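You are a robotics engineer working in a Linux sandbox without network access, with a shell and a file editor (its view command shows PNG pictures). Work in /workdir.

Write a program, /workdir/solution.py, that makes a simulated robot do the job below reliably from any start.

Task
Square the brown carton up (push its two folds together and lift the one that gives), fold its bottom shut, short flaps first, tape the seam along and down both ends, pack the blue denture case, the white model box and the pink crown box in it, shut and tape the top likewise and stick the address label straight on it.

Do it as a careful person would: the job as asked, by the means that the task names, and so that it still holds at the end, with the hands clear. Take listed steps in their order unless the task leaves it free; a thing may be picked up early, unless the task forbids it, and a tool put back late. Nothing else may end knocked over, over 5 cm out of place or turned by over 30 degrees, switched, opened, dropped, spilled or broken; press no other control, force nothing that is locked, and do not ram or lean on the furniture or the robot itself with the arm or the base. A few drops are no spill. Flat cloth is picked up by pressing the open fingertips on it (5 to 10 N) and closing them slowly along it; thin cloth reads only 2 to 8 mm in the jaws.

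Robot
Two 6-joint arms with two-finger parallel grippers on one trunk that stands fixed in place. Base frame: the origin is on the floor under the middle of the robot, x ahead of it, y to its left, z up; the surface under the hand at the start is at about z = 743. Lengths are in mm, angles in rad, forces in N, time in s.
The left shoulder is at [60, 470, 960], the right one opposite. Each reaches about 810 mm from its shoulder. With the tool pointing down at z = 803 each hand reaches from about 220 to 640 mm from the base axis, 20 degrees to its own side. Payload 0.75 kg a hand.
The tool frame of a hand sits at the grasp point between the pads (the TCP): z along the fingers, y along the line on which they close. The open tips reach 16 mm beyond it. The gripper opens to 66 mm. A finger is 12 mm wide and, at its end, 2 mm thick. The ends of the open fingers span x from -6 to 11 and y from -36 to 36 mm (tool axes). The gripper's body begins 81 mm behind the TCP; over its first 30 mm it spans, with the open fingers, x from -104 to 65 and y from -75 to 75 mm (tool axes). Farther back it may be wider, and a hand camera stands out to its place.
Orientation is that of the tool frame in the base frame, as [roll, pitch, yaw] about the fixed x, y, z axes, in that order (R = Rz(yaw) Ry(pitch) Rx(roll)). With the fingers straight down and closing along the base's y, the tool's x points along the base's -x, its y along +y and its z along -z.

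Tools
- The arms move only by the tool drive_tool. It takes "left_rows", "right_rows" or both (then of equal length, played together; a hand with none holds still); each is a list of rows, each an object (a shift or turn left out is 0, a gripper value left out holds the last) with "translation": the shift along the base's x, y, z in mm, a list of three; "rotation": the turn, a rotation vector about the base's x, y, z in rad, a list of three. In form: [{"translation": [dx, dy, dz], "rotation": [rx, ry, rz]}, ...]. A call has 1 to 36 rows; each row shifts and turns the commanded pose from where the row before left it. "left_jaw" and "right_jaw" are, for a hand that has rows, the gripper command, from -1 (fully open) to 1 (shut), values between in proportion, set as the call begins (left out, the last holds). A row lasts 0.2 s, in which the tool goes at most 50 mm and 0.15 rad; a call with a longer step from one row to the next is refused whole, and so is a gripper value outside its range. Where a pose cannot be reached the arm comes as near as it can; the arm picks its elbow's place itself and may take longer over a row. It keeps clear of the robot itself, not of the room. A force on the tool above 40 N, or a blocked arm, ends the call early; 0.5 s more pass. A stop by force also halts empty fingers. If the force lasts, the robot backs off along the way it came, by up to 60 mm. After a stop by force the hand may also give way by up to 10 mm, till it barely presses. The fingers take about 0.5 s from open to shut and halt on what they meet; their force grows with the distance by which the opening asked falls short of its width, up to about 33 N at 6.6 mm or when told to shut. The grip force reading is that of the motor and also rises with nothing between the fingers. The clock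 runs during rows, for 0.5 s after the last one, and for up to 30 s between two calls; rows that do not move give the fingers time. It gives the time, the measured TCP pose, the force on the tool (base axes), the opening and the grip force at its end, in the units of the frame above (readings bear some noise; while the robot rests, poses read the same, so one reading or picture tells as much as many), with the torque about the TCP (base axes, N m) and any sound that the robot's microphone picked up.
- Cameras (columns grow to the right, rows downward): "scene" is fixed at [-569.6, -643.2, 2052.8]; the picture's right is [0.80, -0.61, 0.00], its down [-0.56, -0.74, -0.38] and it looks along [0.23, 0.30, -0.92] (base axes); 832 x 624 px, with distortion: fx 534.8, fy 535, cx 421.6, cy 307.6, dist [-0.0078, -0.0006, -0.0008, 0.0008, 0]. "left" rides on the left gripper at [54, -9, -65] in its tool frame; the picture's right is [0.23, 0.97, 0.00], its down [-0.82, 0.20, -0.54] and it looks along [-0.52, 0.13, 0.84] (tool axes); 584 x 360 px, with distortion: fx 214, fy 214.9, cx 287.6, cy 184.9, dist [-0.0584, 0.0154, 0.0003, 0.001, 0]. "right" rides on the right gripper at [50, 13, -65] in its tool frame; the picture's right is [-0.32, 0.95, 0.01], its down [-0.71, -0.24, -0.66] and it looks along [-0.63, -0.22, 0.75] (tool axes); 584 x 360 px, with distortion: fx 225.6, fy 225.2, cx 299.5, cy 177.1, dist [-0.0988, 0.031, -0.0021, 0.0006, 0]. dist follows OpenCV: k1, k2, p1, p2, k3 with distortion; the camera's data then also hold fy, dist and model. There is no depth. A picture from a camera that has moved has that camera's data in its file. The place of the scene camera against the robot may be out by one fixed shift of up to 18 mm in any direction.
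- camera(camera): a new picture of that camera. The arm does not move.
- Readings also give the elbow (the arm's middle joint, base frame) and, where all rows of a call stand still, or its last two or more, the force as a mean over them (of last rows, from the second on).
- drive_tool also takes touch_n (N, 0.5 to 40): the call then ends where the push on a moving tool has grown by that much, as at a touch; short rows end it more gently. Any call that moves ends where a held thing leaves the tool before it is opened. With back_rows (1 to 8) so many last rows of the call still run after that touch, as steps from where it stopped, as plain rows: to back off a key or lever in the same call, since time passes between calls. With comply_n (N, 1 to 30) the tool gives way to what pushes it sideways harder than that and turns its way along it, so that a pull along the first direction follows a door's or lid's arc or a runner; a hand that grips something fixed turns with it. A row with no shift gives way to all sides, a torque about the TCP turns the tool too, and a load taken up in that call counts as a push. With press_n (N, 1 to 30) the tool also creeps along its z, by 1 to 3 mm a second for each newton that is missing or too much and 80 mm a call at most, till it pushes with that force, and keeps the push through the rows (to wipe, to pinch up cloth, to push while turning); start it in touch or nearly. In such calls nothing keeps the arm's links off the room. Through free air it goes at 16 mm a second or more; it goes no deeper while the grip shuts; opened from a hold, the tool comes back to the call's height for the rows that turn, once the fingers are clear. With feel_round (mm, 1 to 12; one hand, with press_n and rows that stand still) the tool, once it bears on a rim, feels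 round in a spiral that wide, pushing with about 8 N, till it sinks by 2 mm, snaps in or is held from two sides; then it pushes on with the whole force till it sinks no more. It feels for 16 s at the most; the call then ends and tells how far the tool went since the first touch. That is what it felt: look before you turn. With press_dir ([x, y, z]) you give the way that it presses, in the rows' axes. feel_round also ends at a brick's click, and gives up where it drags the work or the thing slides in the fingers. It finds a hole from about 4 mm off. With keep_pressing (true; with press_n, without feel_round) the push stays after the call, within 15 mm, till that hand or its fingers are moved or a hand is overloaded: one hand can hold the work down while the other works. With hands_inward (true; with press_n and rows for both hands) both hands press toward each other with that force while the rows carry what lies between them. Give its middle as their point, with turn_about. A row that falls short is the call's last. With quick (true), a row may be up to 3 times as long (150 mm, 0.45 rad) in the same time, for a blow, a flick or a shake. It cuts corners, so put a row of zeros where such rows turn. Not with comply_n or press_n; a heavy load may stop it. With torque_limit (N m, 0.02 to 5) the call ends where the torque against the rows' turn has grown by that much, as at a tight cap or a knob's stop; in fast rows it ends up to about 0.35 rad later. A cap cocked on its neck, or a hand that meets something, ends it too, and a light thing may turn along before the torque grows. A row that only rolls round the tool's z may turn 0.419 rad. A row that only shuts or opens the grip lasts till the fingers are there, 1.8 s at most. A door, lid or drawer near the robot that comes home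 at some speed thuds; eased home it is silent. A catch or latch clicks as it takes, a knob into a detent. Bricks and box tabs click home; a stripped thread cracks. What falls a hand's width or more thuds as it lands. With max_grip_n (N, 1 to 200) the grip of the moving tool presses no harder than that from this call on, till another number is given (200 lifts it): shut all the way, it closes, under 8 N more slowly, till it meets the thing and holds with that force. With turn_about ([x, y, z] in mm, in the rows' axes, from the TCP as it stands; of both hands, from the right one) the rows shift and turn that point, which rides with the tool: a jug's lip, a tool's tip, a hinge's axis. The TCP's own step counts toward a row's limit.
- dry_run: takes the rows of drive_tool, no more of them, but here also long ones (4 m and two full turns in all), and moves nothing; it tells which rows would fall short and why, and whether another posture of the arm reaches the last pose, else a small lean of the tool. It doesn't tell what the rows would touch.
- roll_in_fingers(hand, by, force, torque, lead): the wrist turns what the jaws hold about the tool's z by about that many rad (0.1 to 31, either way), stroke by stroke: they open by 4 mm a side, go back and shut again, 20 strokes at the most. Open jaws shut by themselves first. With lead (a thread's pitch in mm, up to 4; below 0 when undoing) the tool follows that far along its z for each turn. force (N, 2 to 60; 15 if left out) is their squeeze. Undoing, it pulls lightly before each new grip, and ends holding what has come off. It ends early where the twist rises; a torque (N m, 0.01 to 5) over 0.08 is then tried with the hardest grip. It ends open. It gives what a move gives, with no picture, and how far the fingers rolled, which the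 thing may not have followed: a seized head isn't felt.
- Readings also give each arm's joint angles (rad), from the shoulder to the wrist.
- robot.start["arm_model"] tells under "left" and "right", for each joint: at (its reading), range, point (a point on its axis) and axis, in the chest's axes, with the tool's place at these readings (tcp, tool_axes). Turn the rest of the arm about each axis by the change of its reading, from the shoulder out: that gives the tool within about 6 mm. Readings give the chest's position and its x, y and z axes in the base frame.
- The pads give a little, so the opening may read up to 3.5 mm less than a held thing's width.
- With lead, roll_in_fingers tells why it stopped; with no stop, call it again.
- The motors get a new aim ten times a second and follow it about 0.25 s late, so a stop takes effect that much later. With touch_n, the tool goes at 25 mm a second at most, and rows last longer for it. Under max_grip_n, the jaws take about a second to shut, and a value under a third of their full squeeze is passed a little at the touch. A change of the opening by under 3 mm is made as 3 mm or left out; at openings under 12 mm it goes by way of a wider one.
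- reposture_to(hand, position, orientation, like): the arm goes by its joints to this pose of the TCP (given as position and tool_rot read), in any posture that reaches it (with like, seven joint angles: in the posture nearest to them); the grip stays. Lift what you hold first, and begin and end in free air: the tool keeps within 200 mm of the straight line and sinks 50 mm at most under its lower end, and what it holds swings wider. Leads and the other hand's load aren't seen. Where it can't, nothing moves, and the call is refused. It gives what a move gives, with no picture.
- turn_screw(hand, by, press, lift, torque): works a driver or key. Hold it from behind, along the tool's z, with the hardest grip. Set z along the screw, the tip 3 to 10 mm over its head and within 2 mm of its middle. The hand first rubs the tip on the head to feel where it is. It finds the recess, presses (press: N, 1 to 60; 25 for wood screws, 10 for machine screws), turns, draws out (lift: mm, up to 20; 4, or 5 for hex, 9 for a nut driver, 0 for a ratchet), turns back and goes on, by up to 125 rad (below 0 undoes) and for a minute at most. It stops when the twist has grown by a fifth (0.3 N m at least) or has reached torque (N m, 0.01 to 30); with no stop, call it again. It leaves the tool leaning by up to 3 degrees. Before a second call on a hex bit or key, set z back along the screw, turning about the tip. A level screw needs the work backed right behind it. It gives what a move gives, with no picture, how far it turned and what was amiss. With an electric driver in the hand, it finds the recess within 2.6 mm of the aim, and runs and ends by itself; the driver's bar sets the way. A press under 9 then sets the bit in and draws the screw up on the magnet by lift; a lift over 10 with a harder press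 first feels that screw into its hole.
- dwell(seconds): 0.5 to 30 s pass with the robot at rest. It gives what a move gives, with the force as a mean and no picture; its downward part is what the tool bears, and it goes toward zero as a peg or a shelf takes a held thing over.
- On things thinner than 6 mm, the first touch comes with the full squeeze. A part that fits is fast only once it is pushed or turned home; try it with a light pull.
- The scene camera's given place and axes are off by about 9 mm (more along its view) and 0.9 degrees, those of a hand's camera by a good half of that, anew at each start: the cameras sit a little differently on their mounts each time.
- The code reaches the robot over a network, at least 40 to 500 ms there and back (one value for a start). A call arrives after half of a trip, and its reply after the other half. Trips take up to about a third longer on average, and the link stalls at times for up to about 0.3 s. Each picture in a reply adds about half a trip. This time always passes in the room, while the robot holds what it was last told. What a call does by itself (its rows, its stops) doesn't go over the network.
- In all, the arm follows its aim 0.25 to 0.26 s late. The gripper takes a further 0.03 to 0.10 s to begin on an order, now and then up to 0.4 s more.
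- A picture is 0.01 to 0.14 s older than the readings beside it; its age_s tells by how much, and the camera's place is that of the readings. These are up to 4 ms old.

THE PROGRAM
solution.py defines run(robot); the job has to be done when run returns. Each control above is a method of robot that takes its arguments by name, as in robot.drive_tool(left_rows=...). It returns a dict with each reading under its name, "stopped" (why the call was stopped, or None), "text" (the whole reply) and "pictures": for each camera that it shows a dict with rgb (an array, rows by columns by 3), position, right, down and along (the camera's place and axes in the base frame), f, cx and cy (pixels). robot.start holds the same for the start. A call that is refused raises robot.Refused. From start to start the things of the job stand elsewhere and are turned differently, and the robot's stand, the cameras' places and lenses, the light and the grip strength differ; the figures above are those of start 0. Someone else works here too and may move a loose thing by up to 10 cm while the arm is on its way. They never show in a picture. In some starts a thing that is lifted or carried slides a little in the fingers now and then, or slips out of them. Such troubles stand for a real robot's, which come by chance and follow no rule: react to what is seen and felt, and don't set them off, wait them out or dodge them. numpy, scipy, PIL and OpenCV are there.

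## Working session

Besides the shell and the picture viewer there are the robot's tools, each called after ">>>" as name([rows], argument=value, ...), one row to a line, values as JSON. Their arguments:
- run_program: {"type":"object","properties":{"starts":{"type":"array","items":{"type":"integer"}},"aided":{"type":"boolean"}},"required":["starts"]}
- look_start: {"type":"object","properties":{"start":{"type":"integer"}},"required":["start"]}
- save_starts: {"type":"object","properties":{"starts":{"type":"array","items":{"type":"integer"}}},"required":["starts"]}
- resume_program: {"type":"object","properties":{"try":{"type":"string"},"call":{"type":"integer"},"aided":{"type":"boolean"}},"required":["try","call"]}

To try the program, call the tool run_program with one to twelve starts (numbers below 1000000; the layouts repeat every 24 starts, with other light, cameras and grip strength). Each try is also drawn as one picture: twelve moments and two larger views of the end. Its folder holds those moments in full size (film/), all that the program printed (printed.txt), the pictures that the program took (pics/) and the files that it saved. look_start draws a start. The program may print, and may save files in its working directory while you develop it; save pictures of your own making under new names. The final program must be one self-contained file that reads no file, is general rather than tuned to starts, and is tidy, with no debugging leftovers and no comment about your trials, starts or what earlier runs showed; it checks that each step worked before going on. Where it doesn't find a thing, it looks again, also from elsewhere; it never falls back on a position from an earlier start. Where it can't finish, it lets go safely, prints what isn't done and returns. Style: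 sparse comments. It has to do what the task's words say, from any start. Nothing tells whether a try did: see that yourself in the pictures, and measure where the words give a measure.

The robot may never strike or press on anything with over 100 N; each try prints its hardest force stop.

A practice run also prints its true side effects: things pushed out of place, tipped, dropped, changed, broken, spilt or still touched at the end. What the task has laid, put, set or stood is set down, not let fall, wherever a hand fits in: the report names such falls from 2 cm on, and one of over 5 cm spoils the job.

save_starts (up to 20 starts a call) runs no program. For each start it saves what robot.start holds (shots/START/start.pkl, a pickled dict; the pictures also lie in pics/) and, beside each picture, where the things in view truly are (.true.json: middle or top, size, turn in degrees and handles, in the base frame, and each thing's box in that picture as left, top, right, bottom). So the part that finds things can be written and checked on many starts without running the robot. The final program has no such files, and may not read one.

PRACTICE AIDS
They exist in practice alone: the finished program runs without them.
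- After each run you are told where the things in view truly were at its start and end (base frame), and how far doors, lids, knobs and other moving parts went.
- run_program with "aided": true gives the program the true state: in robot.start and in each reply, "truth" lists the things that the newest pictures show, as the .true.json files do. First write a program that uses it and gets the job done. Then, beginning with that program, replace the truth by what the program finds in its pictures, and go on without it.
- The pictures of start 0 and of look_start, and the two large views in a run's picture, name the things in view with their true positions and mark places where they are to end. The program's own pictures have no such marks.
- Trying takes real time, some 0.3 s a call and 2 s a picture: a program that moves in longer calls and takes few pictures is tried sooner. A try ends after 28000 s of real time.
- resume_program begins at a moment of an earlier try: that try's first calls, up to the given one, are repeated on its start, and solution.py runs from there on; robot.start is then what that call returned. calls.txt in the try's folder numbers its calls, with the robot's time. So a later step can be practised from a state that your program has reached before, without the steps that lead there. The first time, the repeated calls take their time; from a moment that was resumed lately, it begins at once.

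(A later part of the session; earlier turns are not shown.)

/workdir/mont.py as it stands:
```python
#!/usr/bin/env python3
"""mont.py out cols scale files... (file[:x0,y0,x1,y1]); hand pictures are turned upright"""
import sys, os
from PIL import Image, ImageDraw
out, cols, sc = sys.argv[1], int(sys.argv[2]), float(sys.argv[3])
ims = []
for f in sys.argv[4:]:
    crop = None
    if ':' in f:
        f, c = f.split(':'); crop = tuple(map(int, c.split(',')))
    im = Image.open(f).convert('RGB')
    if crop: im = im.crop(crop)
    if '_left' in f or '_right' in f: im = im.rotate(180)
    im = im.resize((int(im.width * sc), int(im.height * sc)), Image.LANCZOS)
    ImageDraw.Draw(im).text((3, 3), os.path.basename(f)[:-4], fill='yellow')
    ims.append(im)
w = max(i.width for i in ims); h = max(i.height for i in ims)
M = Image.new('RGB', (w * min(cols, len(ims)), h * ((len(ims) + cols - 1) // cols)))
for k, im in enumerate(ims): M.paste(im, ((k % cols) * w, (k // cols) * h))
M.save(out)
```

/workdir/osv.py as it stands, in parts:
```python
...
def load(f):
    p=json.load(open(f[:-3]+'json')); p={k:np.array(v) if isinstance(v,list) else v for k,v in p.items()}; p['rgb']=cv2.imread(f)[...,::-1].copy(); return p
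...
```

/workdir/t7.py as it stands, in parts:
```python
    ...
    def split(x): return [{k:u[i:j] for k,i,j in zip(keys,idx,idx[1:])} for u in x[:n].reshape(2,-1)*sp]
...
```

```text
truly, at the start (base frame, mm): brown carton middle [368.0, -175.0, 743.0], turned -96.0 degrees; blue denture case middle [336.0, 65.0, 761.0], turned 77.0 degrees; brown carton inside top [329.0, -171.0, 815.0], turned -96.0 degrees; white model box middle [419.0, 30.0, 764.0], turned -26.0 degrees; pink crown box middle [536.0, -181.0, 754.0], turned -62.0 degrees; address label middle [528.0, -30.0, 817.0], turned -87.0 degrees; brown carton back wall middle [353.0, -314.0, 752.0], turned to 178.0 degrees (shut 90.0, open 0.0); brown carton back top flap middle [434.0, -323.0, 752.0], turned to 0.0 degrees (shut 90.0, open 0.0); brown carton back bottom flap middle [272.0, -305.0, 752.0], turned to 0.0 degrees (shut 90.0, open 0.0); label feeder middle [554.0, -28.0, 779.0], turned -87.0 degrees; brown carton left bottom flap middle [294.0, -137.0, 749.0], turned to 0.0 degrees (shut 90.0, open 0.0); brown carton left wall middle [371.0, -145.0, 749.0], turned to 2.0 degrees (shut 90.0, open 0.0); brown carton left top flap middle [448.0, -154.0, 749.0], turned to 0.0 degrees (shut 90.0, open 0.0); red tape gun middle [436.0, -565.0, 770.0], turned -19.0 degrees; brown carton front bottom flap middle [287.0, -166.0, 743.0], turned to 0.0 degrees (shut 90.0, open 0.0); brown carton front top flap middle [449.0, -184.0, 743.0], turned to 0.0 degrees (shut 90.0, open 0.0)
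truly, at the end (base frame, mm): brown carton middle [448.0, -179.0, 789.0], turned -86.0 degrees; address label middle [399.0, -189.0, 836.0], turned -176.0 degrees; blue felt cone middle [239.0, -567.0, 758.0], turned 79.0 degrees; brown carton right top flap middle [381.0, -251.0, 831.0], turned to 90.0 degrees (shut 90.0, open 0.0); red tape gun middle [438.0, -562.0, 770.0], turned -18.0 degrees; black brush wheel middle [297.0, -627.0, 747.0], turned 78.0 degrees; brown carton right wall middle [384.0, -287.0, 789.0], turned to 89.3 degrees (shut 90.0, open 0.0); white felt cone middle [183.0, -618.0, 766.0], turned 72.0 degrees; brown carton back top flap middle [340.0, -189.0, 834.0], turned to 90.3 degrees (shut 90.0, open 0.0); yellow mop wheel middle [292.0, -703.0, 747.0], turned 107.0 degrees; brass thumb nut middle [576.0, 296.0, 858.0], turned -150.0 degrees; grey felt cone middle [198.0, -710.0, 762.0], turned 78.0 degrees; brown carton front top flap middle [412.0, -182.0, 834.0], turned to 90.3 degrees (shut 90.0, open 0.0); blue upper cast middle [593.0, 368.0, 835.0], turned -151.0 degrees; brown carton back wall middle [305.0, -192.0, 789.0], turned to 90.7 degrees (shut 90.0, open 0.0); pink upper denture middle [590.0, 373.0, 809.0], turned -150.0 degrees
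truly, parts that move: brown carton back wall turns from 90 (shut) to 0 (open) degrees: 178 at the start, 45 to 178 on the way, 90.7 at the end; brown carton back top flap turns from 90 (shut) to 0 (open) degrees: 0 at the start, -0.6 to 90.3 on the way, 90.3 at the end; brown carton back bottom flap turns from 90 (shut) to 0 (open) degrees: 0 at the start, 0 to 90.3 on the way, 90 at the end; brown carton left bottom flap turns from 90 (shut) to 0 (open) degrees: 0 at the start, 0 to 109.2 on the way, 89.7 at the end; brown carton left wall turns from 90 (shut) to 0 (open) degrees: 2 at the start, 2 to 135 on the way, 89.3 at the end; brown carton left top flap turns from 90 (shut) to 0 (open) degrees: 0 at the start, 0 to 102.1 on the way, 89.9 at the end; brown carton front bottom flap turns from 90 (shut) to 0 (open) degrees: 0 at the start, 0 to 90.3 on the way, 90 at the end; brown carton front top flap turns from 90 (shut) to 0 (open) degrees: 0 at the start, -0.3 to 90.3 on the way, 90.3 at the end
Setback: the white model box is not where it was.
Setback: a thing has slipped out of the right hand.

start 277: the program ran to its end; ended at 1943 s after 1054 calls; force stops 0; side effects: none; picture: runs/108_start277/film.png
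truly, at the start (base frame, mm): brown carton middle [396.0, -99.0, 744.0], turned -95.0 degrees; blue denture case middle [324.0, 156.0, 762.0], turned -49.0 degrees; brown carton inside top [356.0, -96.0, 816.0], turned -95.0 degrees; white model box middle [588.0, -5.0, 764.0], turned 161.0 degrees; pink crown box middle [394.0, 100.0, 754.0], turned 79.0 degrees; address label middle [599.0, 110.0, 818.0], turned -95.0 degrees; brown carton back wall middle [385.0, -239.0, 753.0], turned to 178.0 degrees (shut 90.0, open 0.0); brown carton left wall middle [398.0, -69.0, 751.0], turned to 2.0 degrees (shut 90.0, open 0.0); brown carton back bottom flap middle [303.0, -232.0, 753.0], turned to 0.0 degrees (shut 90.0, open 0.0); brown carton back top flap middle [466.0, -245.0, 753.0], turned to 0.0 degrees (shut 90.0, open 0.0); brown carton front bottom flap middle [315.0, -93.0, 744.0], turned to 0.0 degrees (shut 90.0, open 0.0); brown carton front top flap middle [477.0, -106.0, 744.0], turned to 0.0 degrees (shut 90.0, open 0.0); brown carton left bottom flap middle [321.0, -63.0, 751.0], turned to 0.0 degrees (shut 90.0, open 0.0); brown carton left top flap middle [476.0, -76.0, 751.0], turned to 0.0 degrees (shut 90.0, open 0.0); red tape gun middle [403.0, -447.0, 771.0], turned -21.0 degrees; new pink lower denture middle [464.0, 309.0, 753.0], turned -82.0 degrees
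truly, at the end (base frame, mm): brown carton middle [452.0, -121.0, 790.0], turned -87.0 degrees; address label middle [402.0, -122.0, 837.0], turned -177.0 degrees; blue felt cone middle [257.0, -499.0, 758.0], turned 60.0 degrees; red tape gun middle [401.0, -448.0, 771.0], turned -21.0 degrees; blue upper cast middle [510.0, 475.0, 840.0], turned -89.0 degrees; black brush wheel middle [328.0, -527.0, 748.0], turned 72.0 degrees; white felt cone middle [292.0, -601.0, 766.0], turned 142.0 degrees; pink upper denture middle [505.0, 475.0, 813.0], turned -88.0 degrees; articulator top plate middle [533.0, 475.0, 858.0], turned -88.0 degrees; grey felt cone middle [244.0, -613.0, 762.0], turned 97.0 degrees; brass thumb nut middle [565.0, 528.0, 863.0], turned -88.0 degrees; cracked brown lower denture middle [505.0, 475.0, 793.0], turned -88.0 degrees; brass thumb nut middle [568.0, 425.0, 863.0], turned -88.0 degrees; yellow mop wheel middle [343.0, -619.0, 748.0], turned 97.0 degrees; brown carton right top flap middle [383.0, -191.0, 832.0], turned to 90.0 degrees (shut 90.0, open 0.0); articulator frame middle [522.0, 475.0, 805.0], turned -88.0 degrees
truly, parts that move: brown carton back wall turns from 90 (shut) to 0 (open) degrees: 178 at the start, 45 to 178 on the way, 90.5 at the end; brown carton left wall turns from 90 (shut) to 0 (open) degrees: 2 at the start, 2 to 135 on the way, 89.5 at the end; brown carton back bottom flap turns from 90 (shut) to 0 (open) degrees: 0 at the start, 0 to 90.4 on the way, 90 at the end; brown carton back top flap turns from 90 (shut) to 0 (open) degrees: 0 at the start, -1.6 to 90.3 on the way, 90.3 at the end; brown carton front bottom flap turns from 90 (shut) to 0 (open) degrees: 0 at the start, 0 to 90.3 on the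 way, 90 at the end; brown carton front top flap turns from 90 (shut) to 0 (open) degrees: 0 at the start, -0.7 to 90.4 on the way, 90.3 at the end; brown carton left bottom flap turns from 90 (shut) to 0 (open) degrees: 0 at the start, 0 to 115.4 on the way, 89.7 at the end; brown carton left top flap turns from 90 (shut) to 0 (open) degrees: 0 at the start, 0 to 103.7 on the way, 90 at the end

start 278: the program ran to its end; ended at 1939 s after 1025 calls; force stops 0; side effects: none; picture: runs/108_start278/film.png
truly, at the start (base frame, mm): brown carton middle [375.0, -84.0, 739.0], turned -71.0 degrees; blue denture case middle [284.0, 166.0, 756.0], turned -71.0 degrees; brown carton inside top [337.0, -97.0, 811.0], turned -71.0 degrees; white model box middle [403.0, 158.0, 760.0], turned 54.0 degrees; pink crown box middle [381.0, 52.0, 750.0], turned -152.0 degrees; address label middle [513.0, 159.0, 813.0], turned -86.0 degrees; brown carton left bottom flap middle [292.0, -81.0, 745.0], turned to 0.0 degrees (shut 90.0, open 0.0); label feeder middle [539.0, 161.0, 775.0], turned -86.0 degrees; brown carton front bottom flap middle [298.0, -111.0, 739.0], turned to 0.0 degrees (shut 90.0, open 0.0); brown carton left wall middle [365.0, -55.0, 745.0], turned to 2.0 degrees (shut 90.0, open 0.0); new pink lower denture middle [398.0, 378.0, 747.0], turned -82.0 degrees; brown carton back bottom flap middle [344.0, -243.0, 748.0], turned to 0.0 degrees (shut 90.0, open 0.0); brown carton left top flap middle [438.0, -30.0, 745.0], turned to 0.0 degrees (shut 90.0, open 0.0); brown carton back wall middle [421.0, -216.0, 748.0], turned to 178.0 degrees (shut 90.0, open 0.0); brown carton front top flap middle [451.0, -57.0, 739.0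], turned to 0.0 degrees (shut 90.0, open 0.0); brown carton right bottom flap middle [358.0, -270.0, 742.0], turned to -0.0 degrees (shut 90.0, open 0.0)
truly, at the end (base frame, mm): brown carton middle [428.0, -70.0, 785.0], turned -87.0 degrees; address label middle [378.0, -73.0, 832.0], turned -177.0 degrees; blue upper cast middle [408.0, 515.0, 829.0], turned -59.0 degrees; brass thumb nut middle [429.0, 584.0, 851.0], turned -59.0 degrees; articulator top plate middle [426.0, 525.0, 847.0], turned -59.0 degrees; brass thumb nut middle [479.0, 500.0, 851.0], turned -59.0 degrees; pink upper denture middle [403.0, 511.0, 804.0], turned -59.0 degrees; cracked brown lower denture middle [403.0, 511.0, 786.0], turned -59.0 degrees; blue felt cone middle [374.0, -504.0, 754.0], turned 127.0 degrees; white felt cone middle [406.0, -551.0, 762.0], turned 82.0 degrees; articulator frame middle [418.0, 520.0, 796.0], turned -59.0 degrees; new pink lower denture middle [398.0, 378.0, 747.0], turned -82.0 degrees; black brush wheel middle [446.0, -496.0, 743.0], turned 104.0 degrees; grey felt cone middle [393.0, -643.0, 758.0], turned 55.0 degrees; red tape gun middle [441.0, -310.0, 765.0], turned 29.0 degrees; yellow mop wheel middle [469.0, -600.0, 743.0], turned 88.0 degrees
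truly, parts that move: brown carton left bottom flap turns from 90 (shut) to 0 (open) degrees: 0 at the start, 0 to 100.1 on the way, 89.7 at the end; brown carton front bottom flap turns from 90 (shut) to 0 (open) degrees: 0 at the start, 0 to 90.3 on the way, 90 at the end; brown carton left wall turns from 90 (shut) to 0 (open) degrees: 2 at the start, 2 to 135 on the way, 89.1 at the end; brown carton back bottom flap turns from 90 (shut) to 0 (open) degrees: 0 at the start, 0 to 90.4 on the way, 90 at the end; brown carton left top flap turns from 90 (shut) to 0 (open) degrees: 0 at the start, 0 to 100.2 on the way, 89.9 at the end; brown carton back wall turns from 90 (shut) to 0 (open) degrees: 178 at the start, 45 to 178 on the way, 90.9 at the end; brown carton front top flap turns from 90 (shut) to 0 (open) degrees: 0 at the start, -0.9 to 90.4 on the way, 90.2 at the end; brown carton right bottom flap turns from 90 (shut) to 0 (open) degrees: -0 at the start, -0 to 105.5 on the way, 89.7 at the end
Setback: a thing has slipped out of the right hand.
Setback: a thing has slipped out of the right hand.

start 279: the program ran to its end; ended at 1828 s after 973 calls; force stops 0; side effects: none; picture: runs/108_start279/film.png
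truly, at the start (base frame, mm): brown carton middle [373.0, 12.0, 732.0], turned -69.0 degrees; blue denture case middle [344.0, 216.0, 749.0], turned -64.0 degrees; brown carton inside top [336.0, -3.0, 804.0], turned -69.0 degrees; white model box middle [245.0, 269.0, 753.0], turned 13.0 degrees; pink crown box middle [466.0, 278.0, 743.0], turned -89.0 degrees; address label middle [588.0, 300.0, 805.0], turned -80.0 degrees; brown carton left bottom flap middle [290.0, 12.0, 738.0], turned to 0.0 degrees (shut 90.0, open 0.0); brown carton front bottom flap middle [297.0, -18.0, 732.0], turned to 0.0 degrees (shut 90.0, open 0.0); brown carton back bottom flap middle [347.0, -148.0, 741.0], turned to 0.0 degrees (shut 90.0, open 0.0); brown carton left wall middle [362.0, 40.0, 738.0], turned to 2.0 degrees (shut 90.0, open 0.0); brown carton back wall middle [423.0, -119.0, 741.0], turned to 178.0 degrees (shut 90.0, open 0.0); brown carton right bottom flap middle [362.0, -175.0, 734.0], turned to -0.0 degrees (shut 90.0, open 0.0); brown carton left top flap middle [434.0, 68.0, 738.0], turned to 0.0 degrees (shut 90.0, open 0.0); brown carton front top flap middle [448.0, 41.0, 732.0], turned to 0.0 degrees (shut 90.0, open 0.0); brown carton back top flap middle [499.0, -90.0, 741.0], turned to 0.0 degrees (shut 90.0, open 0.0); new pink lower denture middle [378.0, 449.0, 740.0], turned -129.0 degrees
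truly, at the end (base frame, mm): brown carton middle [448.0, -82.0, 778.0], turned -79.0 degrees; address label middle [403.0, -95.0, 825.0], turned -167.0 degrees; brass thumb nut middle [425.0, 576.0, 843.0], turned -84.0 degrees; articulator top plate middle [388.0, 621.0, 839.0], turned -84.0 degrees; blue upper cast middle [367.0, 619.0, 821.0], turned -84.0 degrees; pink upper denture middle [362.0, 618.0, 796.0], turned -84.0 degrees; brass thumb nut middle [415.0, 673.0, 843.0], turned -84.0 degrees; white felt cone middle [371.0, -464.0, 755.0], turned 141.0 degrees; cracked brown lower denture middle [362.0, 618.0, 778.0], turned -84.0 degrees; new pink lower denture middle [378.0, 449.0, 740.0], turned -129.0 degrees; grey felt cone middle [404.0, -566.0, 751.0], turned 118.0 degrees; blue felt cone middle [429.0, -423.0, 747.0], turned 143.0 degrees; articulator frame middle [378.0, 620.0, 789.0], turned -84.0 degrees; black brush wheel middle [486.0, -414.0, 736.0], turned 98.0 degrees; yellow mop wheel middle [524.0, -492.0, 736.0], turned 98.0 degrees; brown carton right top flap middle [389.0, -161.0, 819.0], turned to 90.0 degrees (shut 90.0, open 0.0)
truly, parts that move: brown carton left bottom flap turns from 90 (shut) to 0 (open) degrees: 0 at the start, 0 to 114 on the way, 89.7 at the end; brown carton front bottom flap turns from 90 (shut) to 0 (open) degrees: 0 at the start, 0 to 90.3 on the way, 90 at the end; brown carton back bottom flap turns from 90 (shut) to 0 (open) degrees: 0 at the start, 0 to 90.4 on the way, 90 at the end; brown carton left wall turns from 90 (shut) to 0 (open) degrees: 2 at the start, 2 to 135 on the way, 89.3 at the end; brown carton back wall turns from 90 (shut) to 0 (open) degrees: 178 at the start, 45 to 178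 on the way, 90.7 at the end; brown carton right bottom flap turns from 90 (shut) to 0 (open) degrees: -0 at the start, -0 to 104 on the way, 89.7 at the end; brown carton left top flap turns from 90 (shut) to 0 (open) degrees: 0 at the start, 0 to 104.3 on the way, 90 at the end; brown carton front top flap turns from 90 (shut) to 0 (open) degrees: 0 at the start, -0.5 to 90.3 on the way, 90.3 at the end

start 280: the program ran to its end; ended at 1898 s after 973 calls; force stops 0; side effects: none; picture: runs/108_start280/film.png
truly, at the start (base frame, mm): brown carton middle [393.0, -145.0, 749.0], turned -85.0 degrees; blue denture case middle [353.0, 67.0, 766.0], turned -87.0 degrees; brown carton inside top [354.0, -149.0, 821.0], turned -85.0 degrees; white model box middle [448.0, 70.0, 770.0], turned -159.0 degrees; pink crown box middle [371.0, -17.0, 760.0], turned 180.0 degrees; address label middle [628.0, 91.0, 823.0], turned -108.0 degrees; brown carton left wall middle [391.0, -115.0, 756.0], turned to 2.0 degrees (shut 90.0, open 0.0); brown carton back wall middle [405.0, -285.0, 758.0], turned to 178.0 degrees (shut 90.0, open 0.0); brown carton front bottom flap middle [312.0, -152.0, 749.0], turned to 0.0 degrees (shut 90.0, open 0.0); brown carton left bottom flap middle [314.0, -122.0, 756.0], turned to 0.0 degrees (shut 90.0, open 0.0); brown carton back bottom flap middle [324.0, -292.0, 758.0], turned to 0.0 degrees (shut 90.0, open 0.0); brown carton right wall middle [408.0, -315.0, 752.0], turned to 2.0 degrees (shut 90.0, open 0.0); brown carton left top flap middle [468.0, -109.0, 756.0], turned to 0.0 degrees (shut 90.0, open 0.0); brown carton front top flap middle [475.0, -139.0, 749.0], turned to 0.0 degrees (shut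 90.0, open 0.0); brown carton back top flap middle [486.0, -278.0, 758.0], turned to 0.0 degrees (shut 90.0, open 0.0); red tape gun middle [509.0, -470.0, 777.0], turned -10.0 degrees
truly, at the end (base frame, mm): brown carton middle [451.0, -122.0, 795.0], turned -87.0 degrees; address label middle [401.0, -126.0, 843.0], turned -177.0 degrees; blue upper cast middle [443.0, 437.0, 841.0], turned -81.0 degrees; brass thumb nut middle [490.0, 495.0, 864.0], turned -81.0 degrees; articulator top plate middle [465.0, 440.0, 860.0], turned -81.0 degrees; pink upper denture middle [438.0, 436.0, 816.0], turned -81.0 degrees; brass thumb nut middle [505.0, 396.0, 864.0], turned -81.0 degrees; cracked brown lower denture middle [438.0, 436.0, 797.0], turned -81.0 degrees; blue felt cone middle [399.0, -549.0, 764.0], turned 46.0 degrees; articulator frame middle [455.0, 439.0, 808.0], turned -81.0 degrees; white felt cone middle [375.0, -647.0, 771.0], turned 83.0 degrees; black brush wheel middle [462.0, -575.0, 753.0], turned 72.0 degrees; red scrap tray middle [443.0, 612.0, 758.0], turned -125.0 degrees; red tape gun middle [508.0, -467.0, 777.0], turned -9.0 degrees; brown carton right top flap middle [382.0, -192.0, 837.0], turned to 90.0 degrees (shut 90.0, open 0.0); brown carton right wall middle [383.0, -228.0, 795.0], turned to 89.4 degrees (shut 90.0, open 0.0)
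truly, parts that move: brown carton left wall turns from 90 (shut) to 0 (open) degrees: 2 at the start, 2 to 135 on the way, 89.4 at the end; brown carton back wall turns from 90 (shut) to 0 (open) degrees: 178 at the start, 45 to 178 on the way, 90.6 at the end; brown carton front bottom flap turns from 90 (shut) to 0 (open) degrees: 0 at the start, 0 to 90.3 on the way, 90 at the end; brown carton left bottom flap turns from 90 (shut) to 0 (open) degrees: 0 at the start, 0 to 112.6 on the way, 89.7 at the end; brown carton back bottom flap turns from 90 (shut) to 0 (open) degrees: 0 at the start, 0 to 90.3 on the way, 90 at the end; brown carton right wall turns from 90 (shut) to 0 (open) degrees: 2 at the start, 2 to 135 on the way, 89.4 at the end; brown carton left top flap turns from 90 (shut) to 0 (open) degrees: 0 at the start, 0 to 105.2 on the way, 90 at the end; brown carton front top flap turns from 90 (shut) to 0 (open) degrees: 0 at the start, -0.5 to 90.3 on the way, 90.3 at the end

start 281: the program ran to its end; ended at 1759 s after 961 calls; force stops 0; side effects: none; picture: runs/108_start281/film.png
truly, at the start (base frame, mm): brown carton middle [456.0, -133.0, 736.0], turned -96.0 degrees; blue denture case middle [456.0, 142.0, 754.0], turned 13.0 degrees; brown carton inside top [417.0, -129.0, 807.0], turned -96.0 degrees; white model box middle [323.0, 106.0, 757.0], turned 2.0 degrees; pink crown box middle [459.0, 41.0, 746.0], turned -126.0 degrees; address label middle [571.0, 59.0, 809.0], turned -74.0 degrees; brown carton left bottom flap middle [382.0, -95.0, 742.0], turned to 0.0 degrees (shut 90.0, open 0.0); brown carton front bottom flap middle [375.0, -124.0, 736.0], turned to 0.0 degrees (shut 90.0, open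 0.0); new pink lower denture middle [471.0, 300.0, 743.0], turned -137.0 degrees; brown carton back bottom flap middle [360.0, -263.0, 744.0], turned to 0.0 degrees (shut 90.0, open 0.0); label feeder middle [596.0, 66.0, 771.0], turned -74.0 degrees; brown carton left wall middle [459.0, -103.0, 742.0], turned to 2.0 degrees (shut 90.0, open 0.0); brown carton back wall middle [441.0, -272.0, 744.0], turned to 178.0 degrees (shut 90.0, open 0.0); brown carton left top flap middle [536.0, -111.0, 742.0], turned to 0.0 degrees (shut 90.0, open 0.0); brown carton front top flap middle [537.0, -141.0, 736.0], turned to 0.0 degrees (shut 90.0, open 0.0); brown carton back top flap middle [522.0, -281.0, 744.0], turned to 0.0 degrees (shut 90.0, open 0.0)
truly, at the end (base frame, mm): brown carton middle [443.0, -122.0, 781.0], turned -85.0 degrees; address label middle [396.0, -127.0, 829.0], turned -177.0 degrees; brass thumb nut middle [507.0, 527.0, 849.0], turned -46.0 degrees; blue felt cone middle [322.0, -563.0, 751.0], turned 78.0 degrees; blue upper cast middle [502.0, 454.0, 827.0], turned -46.0 degrees; articulator top plate middle [518.0, 469.0, 845.0], turned -46.0 degrees; white felt cone middle [280.0, -608.0, 758.0], turned 126.0 degrees; black brush wheel middle [388.0, -531.0, 740.0], turned 125.0 degrees; pink upper denture middle [498.0, 450.0, 801.0], turned -46.0 degrees; cracked brown lower denture middle [498.0, 450.0, 783.0], turned -46.0 degrees; brass thumb nut middle [576.0, 456.0, 849.0], turned -46.0 degrees; grey felt cone middle [291.0, -665.0, 754.0], turned 53.0 degrees; red tape gun middle [483.0, -436.0, 763.0], turned -36.0 degrees; yellow mop wheel middle [403.0, -657.0, 740.0], turned 85.0 degrees; brown carton right top flap middle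 [376.0, -195.0, 823.0], turned to 90.0 degrees (shut 90.0, open 0.0); articulator frame middle [510.0, 462.0, 794.0], turned -46.0 degrees
truly, parts that move: brown carton left bottom flap turns from 90 (shut) to 0 (open) degrees: 0 at the start, 0 to 121.1 on the way, 89.7 at the end; brown carton front bottom flap turns from 90 (shut) to 0 (open) degrees: 0 at the start, 0 to 90.3 on the way, 90 at the end; brown carton back bottom flap turns from 90 (shut) to 0 (open) degrees: 0 at the start, 0 to 90.3 on the way, 90 at the end; brown carton left wall turns from 90 (shut) to 0 (open) degrees: 2 at the start, 2 to 135 on the way, 89.3 at the end; brown carton back wall turns from 90 (shut) to 0 (open) degrees: 178 at the start, 45 to 178 on the way, 90.7 at the end; brown carton left top flap turns from 90 (shut) to 0 (open) degrees: 0 at the start, 0 to 101.8 on the way, 90 at the end; brown carton front top flap turns from 90 (shut) to 0 (open) degrees: 0 at the start, -0.3 to 90.3 on the way, 90.3 at the end; brown carton back top flap turns from 90 (shut) to 0 (open) degrees: 0 at the start, -0.9 to 90.3 on the way, 90.3 at the end
```

```bash
cd /workdir; cat sh.py; cat last.sh; ls runs/108_start270 runs/108_start270/film; ls runs/108_start270/pics | grep png | tr '\n' ' ' | sed 's/.png//g' | cut -c1-3000; sed -n 440,450p runs/108_start270/calls.txt | cut -c1-200
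```

```text
# sh.py cols RUN_startS pic... -> v/a.png
import sys,cv2,numpy as np
cols=int(sys.argv[1]); d=None; ims=[]
for a in sys.argv[2:]:
    if '_start' in a: d=a; continue
    im=cv2.resize(cv2.imread(f'runs/{d}/pics/{a}.png'),(584,360)); cv2.putText(im,d[-3:]+' '+a,(4,16),0,.5,(0,255,0),1); ims.append(im)
while len(ims)%cols: ims.append(0*ims[0])
cv2.imwrite('v/a.png',np.vstack([np.hstack(ims[i:i+cols]) for i in range(0,len(ims),cols)]))
#!/bin/sh
# last.sh n cols scale [film frames]: montage of the newest run's last n pictures
cd /workdir; D=$(ls -d runs/*/ | tail -1); n=$1; c=$2; s=$3; shift 3
./mont.py v/a.png $c $s $(ls $D/pics/*.png | tail -$n) $(for f in "$@"; do ls $D/film/$f*; done)
runs/108_start270:
calls.txt
film
film.png
pics
printed.txt
solution.py

runs/108_start270/film:
00_0s.png
01_52s.png
02_103s.png
03_166s.png
04_295s.png
05_458s.png
06_741s.png
07_923s.png
08_1138s.png
09_1401s.png
10_1730s.png
11_2054s.png
000_left 000_right 000_scene 007_left 011_left 015_left 019_left 023_left 026_left 030_left 034_left 038_left 042_left 045_left 049_left 053_left 060_left 063_left 069_left 073_left 077_left 082_right 086_right 089_right 094_right 097_right 1001_left 1004_right 1009_left 1012_left 1018_left 101_right 1028_right 1031_right 1042_right 1045_right 104_right 1070_left 1071_right 1075_left 1076_right 108_right 111_right 115_right 118_right 122_right 125_right 131_right 135_right 140_right 144_right 147_right 153_right 160_right 183_right 186_right 192_right 199_right 212_left 213_right 216_left 220_left 227_right 233_right 250_right 254_right 258_left 259_right 273_left 274_right 306_left 307_right 334_left 335_right 339_left 340_right 360_left 361_right 395_left 396_right 415_left 416_right 420_right 423_right 441_left 445_left 449_left 452_left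 474_left 477_left 480_left 484_left 488_left 492_left 495_left 518_left 521_left 540_right 543_right 547_left 548_right 551_left 554_right 579_left 580_right 584_left 585_right 610_left 611_right 615_left 616_right 621_left 622_right 629_right 635_right 662_right 665_right 670_left 671_right 677_right 683_right 701_right 704_right 709_left 710_right 716_left 722_left 741_left 744_left 771_left 772_right 790_left 791_right 825_left 826_right 843_left 844_right 848_right 851_right 867_left 870_left 877_left 880_left 886_left 889_left 895_left 898_left 902_left 905_left 928_left 931_left 934_left 938_left 941_left 945_left 948_left 969_left 972_left 990_right 993_right 997_left 998_right 
440 884.3 s camera
441 887.4 s drive_tool
442 888.7 s dwell
443 889.0 s camera
444 892.3 s drive_tool
445 893.5 s drive_tool
446 894.5 s drive_tool
447 896.3 s drive_tool
448 899.5 s drive_tool
449 901.7 s drive_tool
450 902.7 s drive_tool
```

```bash
cd /workdir && cat > chk.py <<'P'
# chk.py RUN start... -> v/a.png : bottom tape (2), inside (1), top tape ends (2), label (1)
import sys,cv2,glob,re,numpy as np
rows=[]
for s in sys.argv[2:]:
    d=f'runs/{sys.argv[1]}_start{s}/pics'
    P=sorted((int(f.split('/')[-1].split('_')[0]),f.split('_')[-1][0],f) for f in glob.glob(d+'/*.png') if 'scene' not in f)[2:]
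    seq='';idx=[];i=0
    while i<len(P):
        idx.append(i)
        if i+1<len(P) and P[i+1][0]==P[i][0]+1: seq+='P'; i+=2
        else: seq+=P[i][1]; i+=1
    b=[m.end()-2 for m in re.finditer('rrP+lr',seq)]
    ins=[m.start()+1 for m in re.finditer('(ll|rr)PPP',seq) if m.start()<b[-1]][-1]
    pick=[idx[b[0]],idx[b[0]+1],idx[ins],idx[b[-1]],idx[b[-1]+1],len(P)-1]
    row=[]
    for k in pick:
        im=cv2.resize(cv2.imread(P[k][2])[:250,110:474],(320,220)); cv2.putText(im,f'{s} {P[k][0]}',(4,14),0,.45,(0,255,0),1); row.append(im)
    rows.append(np.hstack(row))
cv2.imwrite('v/a.png',np.vstack(rows))
P
python3 chk.py 108 270 271 272 273 274 275 && cp v/a.png v/b.png && python3 chk.py 108 276 277 278 279 280 281
```

```text
(no output)
```

View /workdir/v/b.png

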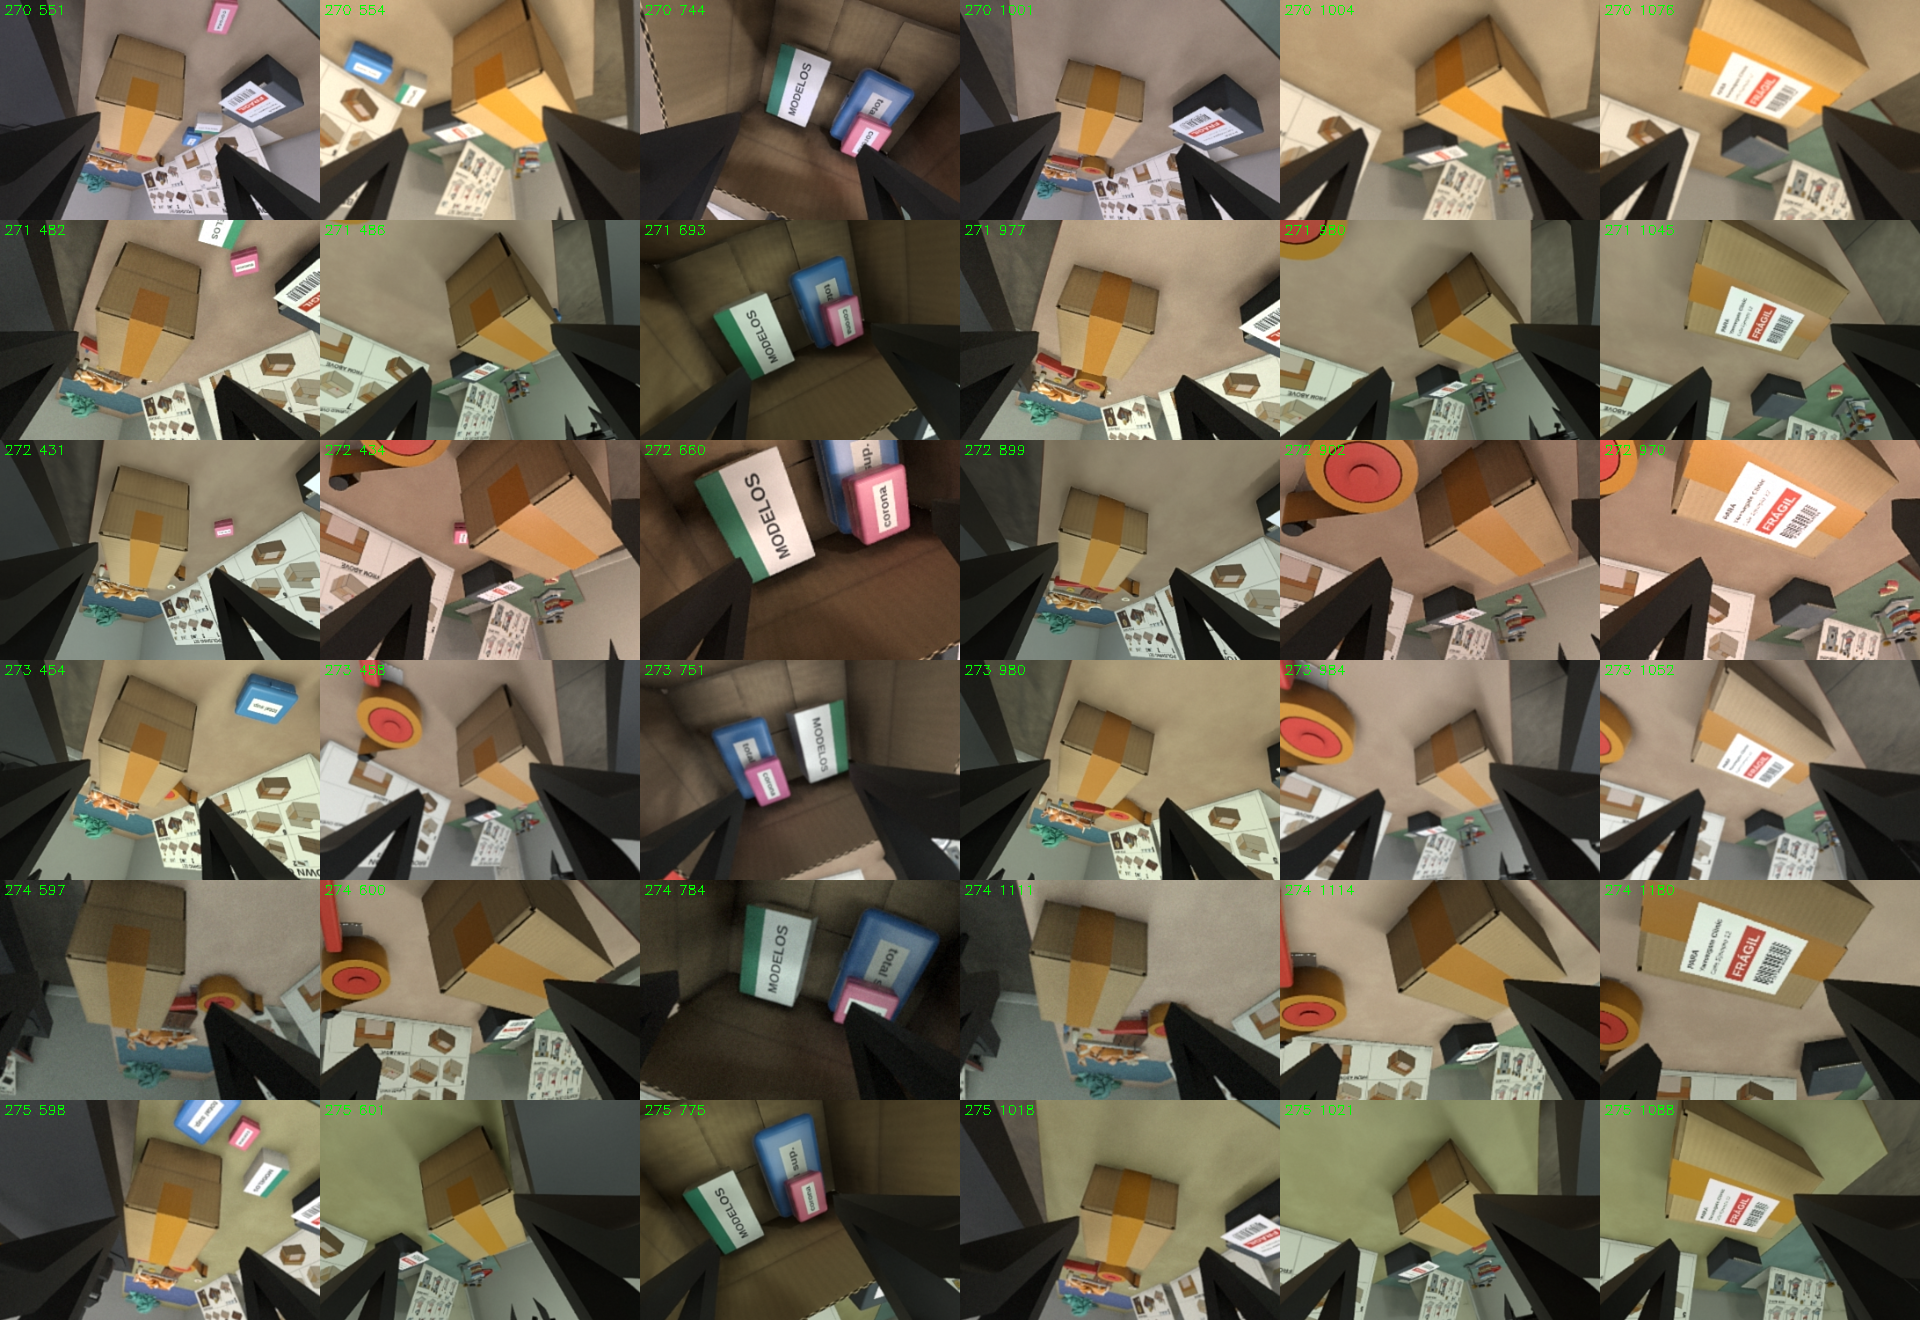

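View /workdir/v/a.png

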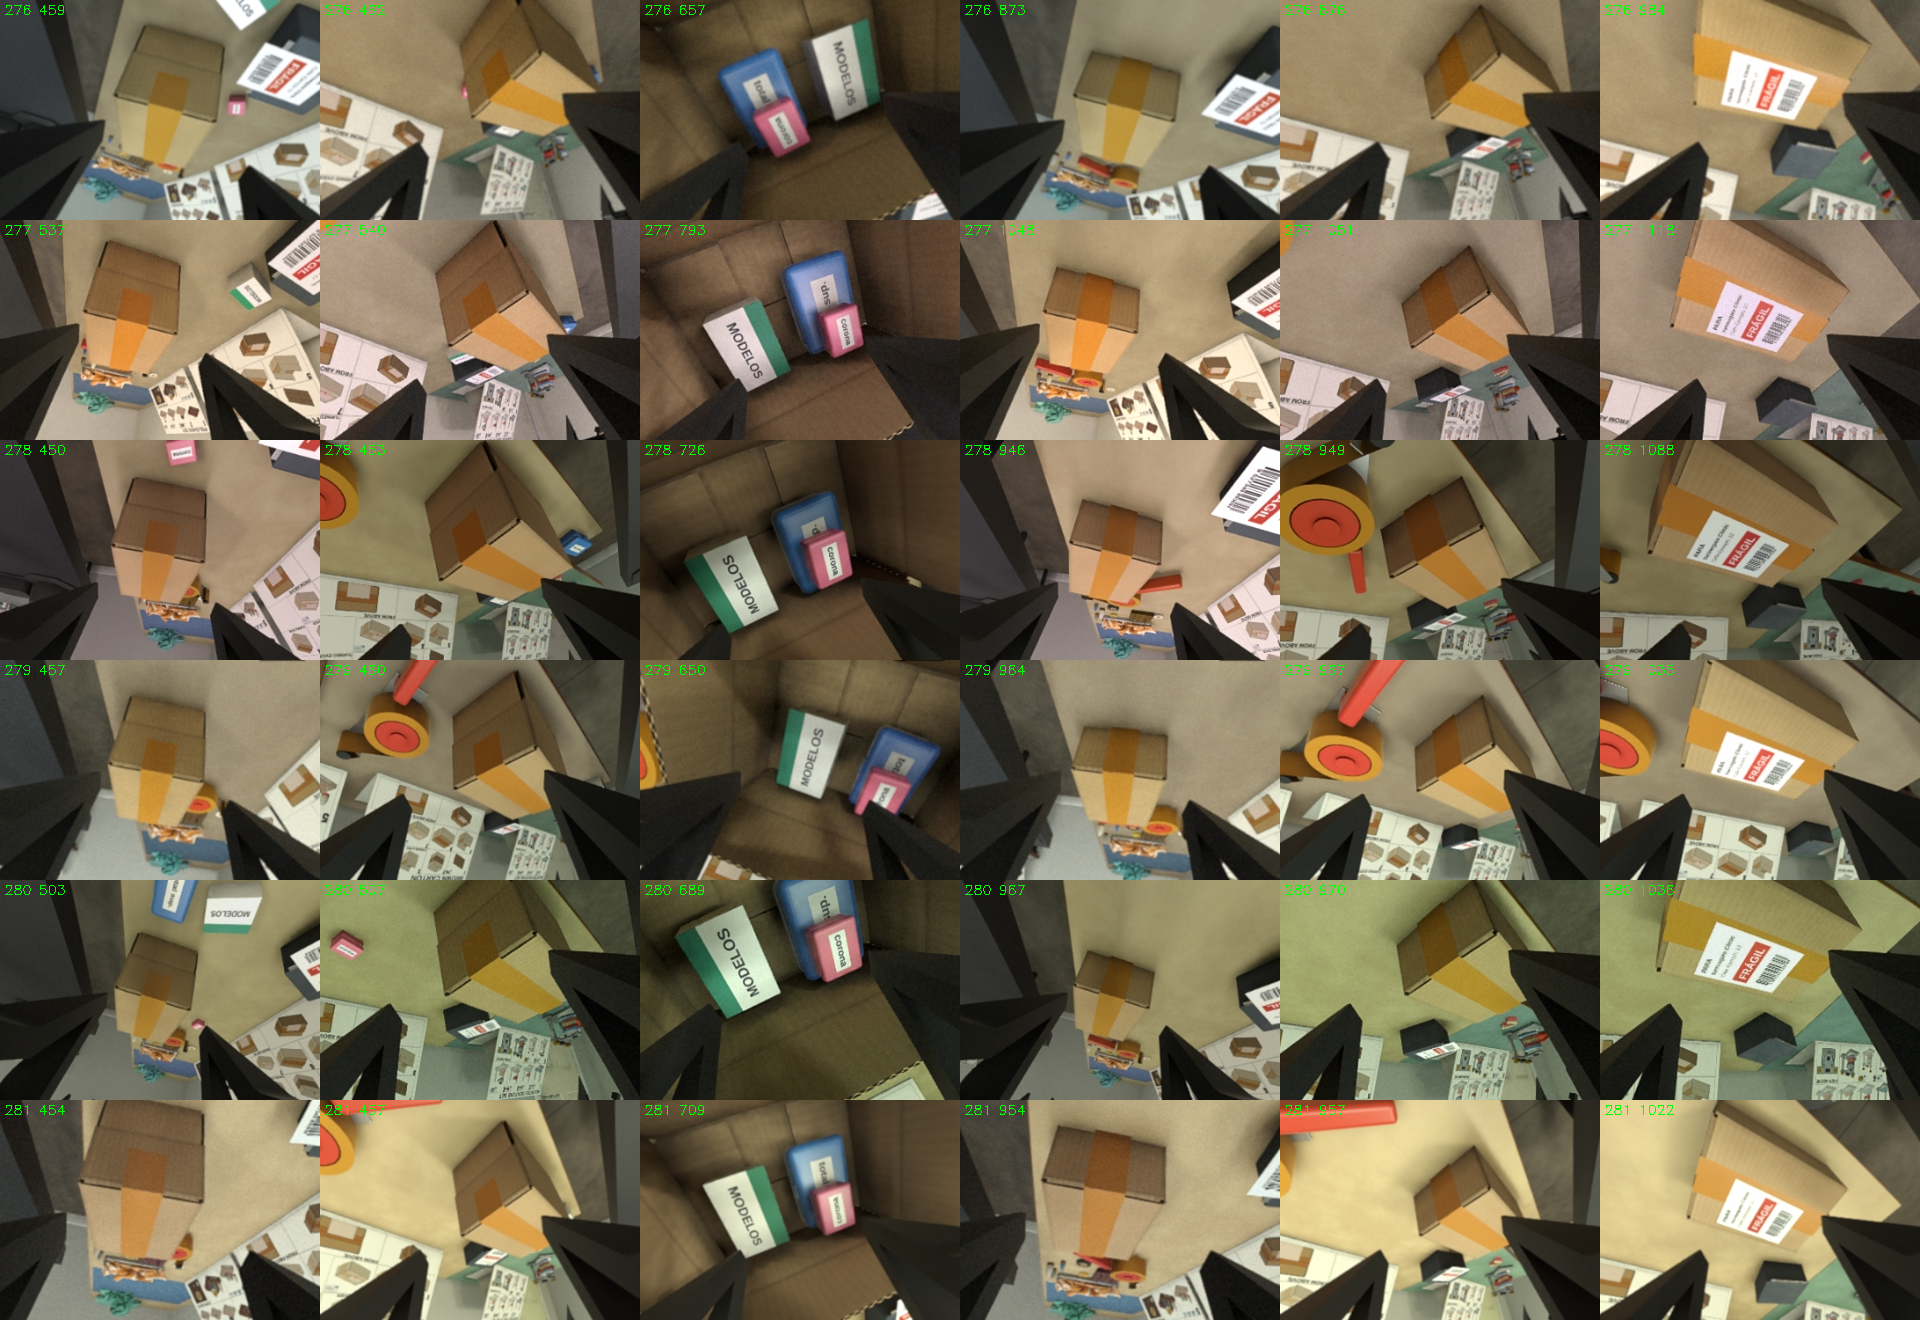

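```bash
cd /workdir; python3 - <<'P'
import glob
for s in (270,272,274,276,278):
    P=sorted((int(f.split('/')[-1].split('_')[0]),f.split('_')[-1][0]) for f in glob.glob(f'runs/108_start{s}/pics/*.png') if 'scene' not in f)[38:]
    out=[];i=0
    while i<len(P):
        if i+1<len(P) and P[i+1][0]==P[i][0]+1: out.append('P'); i+=2
        else: out.append(P[i][1] if out and out[-1][-1]==P[i][1] else ' %d%s'%P[i]); i+=1
    print(s,''.join(out))
P
grep -n "#" solution.py | grep -v "^[0-9]*:# ----" | cut -c1-170
```

```text
270  153rrrrrrP 216ll 227rrrrPPPPPPPP 420rr 441lllllllllllll 540rrP 551l 554rPPPPP 629rrrrP 677rrrrP 716llllPPPP 848rr 867lllllllllllllllllll 990rrP 1001l 1004r 1009lll 1028rrrrPP
272 PPPPPPPP 313rr 329lllllllllllll 420rrP 431l 434rPPPPP 509llP 531llllP 552llllP 594llllP 634rrrrPPPP 767rr 782lllllllllllllll 888rrP 899l 902r 906lll 927rrrrPP
274 PPPPPPPPP 327rr 345lllllllllllllllllllllllllllllllllllllllll 585rrP 597l 600rPPPPP 675llllP 717llllP 756llllPPPP 882rr 902lllllllllllllllllllllllllllllllll 1100rrP 1111l 1114r 1118lll 1137rrrrPP
276 PPPPPPPP 321rr 337lllllllllllllllll 448rrP 459l 462rPPPPP 537rrrr 571lP 581llP 594rrrrP 632rrrrPPPP 752rr 770lllllllllllll 861rrP 873l 876rrrrr 901lllll 940rrrrPP
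278 PPPPPPPP 318rr 337lllllllllllllll 439rrP 450l 453rPPPP 523llllP 561rrrr 598llllP 631rrrr 662llllP 699rrrrPPPP 824rr 842lllllllllllllll 934rrP 946l 949rrrP 981rr 998lllllll 1044rrrrPP
1067:    rests = (29, 0, 0), (26, 180, 0), (55, -90, -21), (58, 90, -7)  # height, roll and pitch: flat or on edge
1091:        if self.tumbled:  # it may lean on something
1229:            box.decoy = Block(frame(self.label.x), (140, 110, 160))  # the label looks like a box that shows a blank face
1692:        leave(right)  # while the left hand still presses, or the carton follows the fingers
1757:RAISING = (5, 15, 49), (5, 10, 25), (0, 0, 0), (-5, -15, -35), (25, 35, 55), (-25, -30, -35)  # the tilts of the hand
1759:DRIFT = 5  # pressing on an end wall swings the gun sideways in the fingers
1938:            if right.lag[2] > 8 and start[0] < 0:  # the roller has gone over the edge
1983:        beside = lambda x, z: [(x, z, max(self.floor + 58 - rim.p[2] - z, 0) / 4.1 - 82)]  # keeps the hand above low things
```

>>> save_starts(starts=[278])

```text
shots/278: start.pkl, pics/000_scene.true.json, pics/000_right.true.json, pics/000_left.true.json
```

```bash
cd /workdir && python3 - <<'P'
import json,glob
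for f in glob.glob('shots/278/pics/*.true.json'):
    j=json.load(open(f)); j=j if isinstance(j,list) else j.get('things',j)
    for t in j:
        if 'gun' in t['name']: print(f,t)
P
ls runs/108_start278/pics | grep png | grep -E "^(9[2-9][0-9]|10[0-9][0-9])_" | sort -n | tr '\n' ' '; python3 sh.py 3 108_start278 439_right 934_right 981_right 1044_right $(ls runs/108_start278/pics | grep -E "^108[0-9]_.*png" | tail -2 | sed 's/.png//')
```

```text
923_left.png 926_left.png 934_right.png 937_right.png 942_left.png 943_right.png 946_left.png 949_right.png 952_right.png 955_right.png 976_left.png 977_right.png 981_right.png 984_right.png 998_left.png 1001_left.png 1008_left.png 1011_left.png 1026_left.png 1029_left.png 1033_left.png 1044_right.png 1047_right.png 1054_right.png 1057_right.png 1082_left.png 1083_right.png 1087_left.png 1088_right.png 
```

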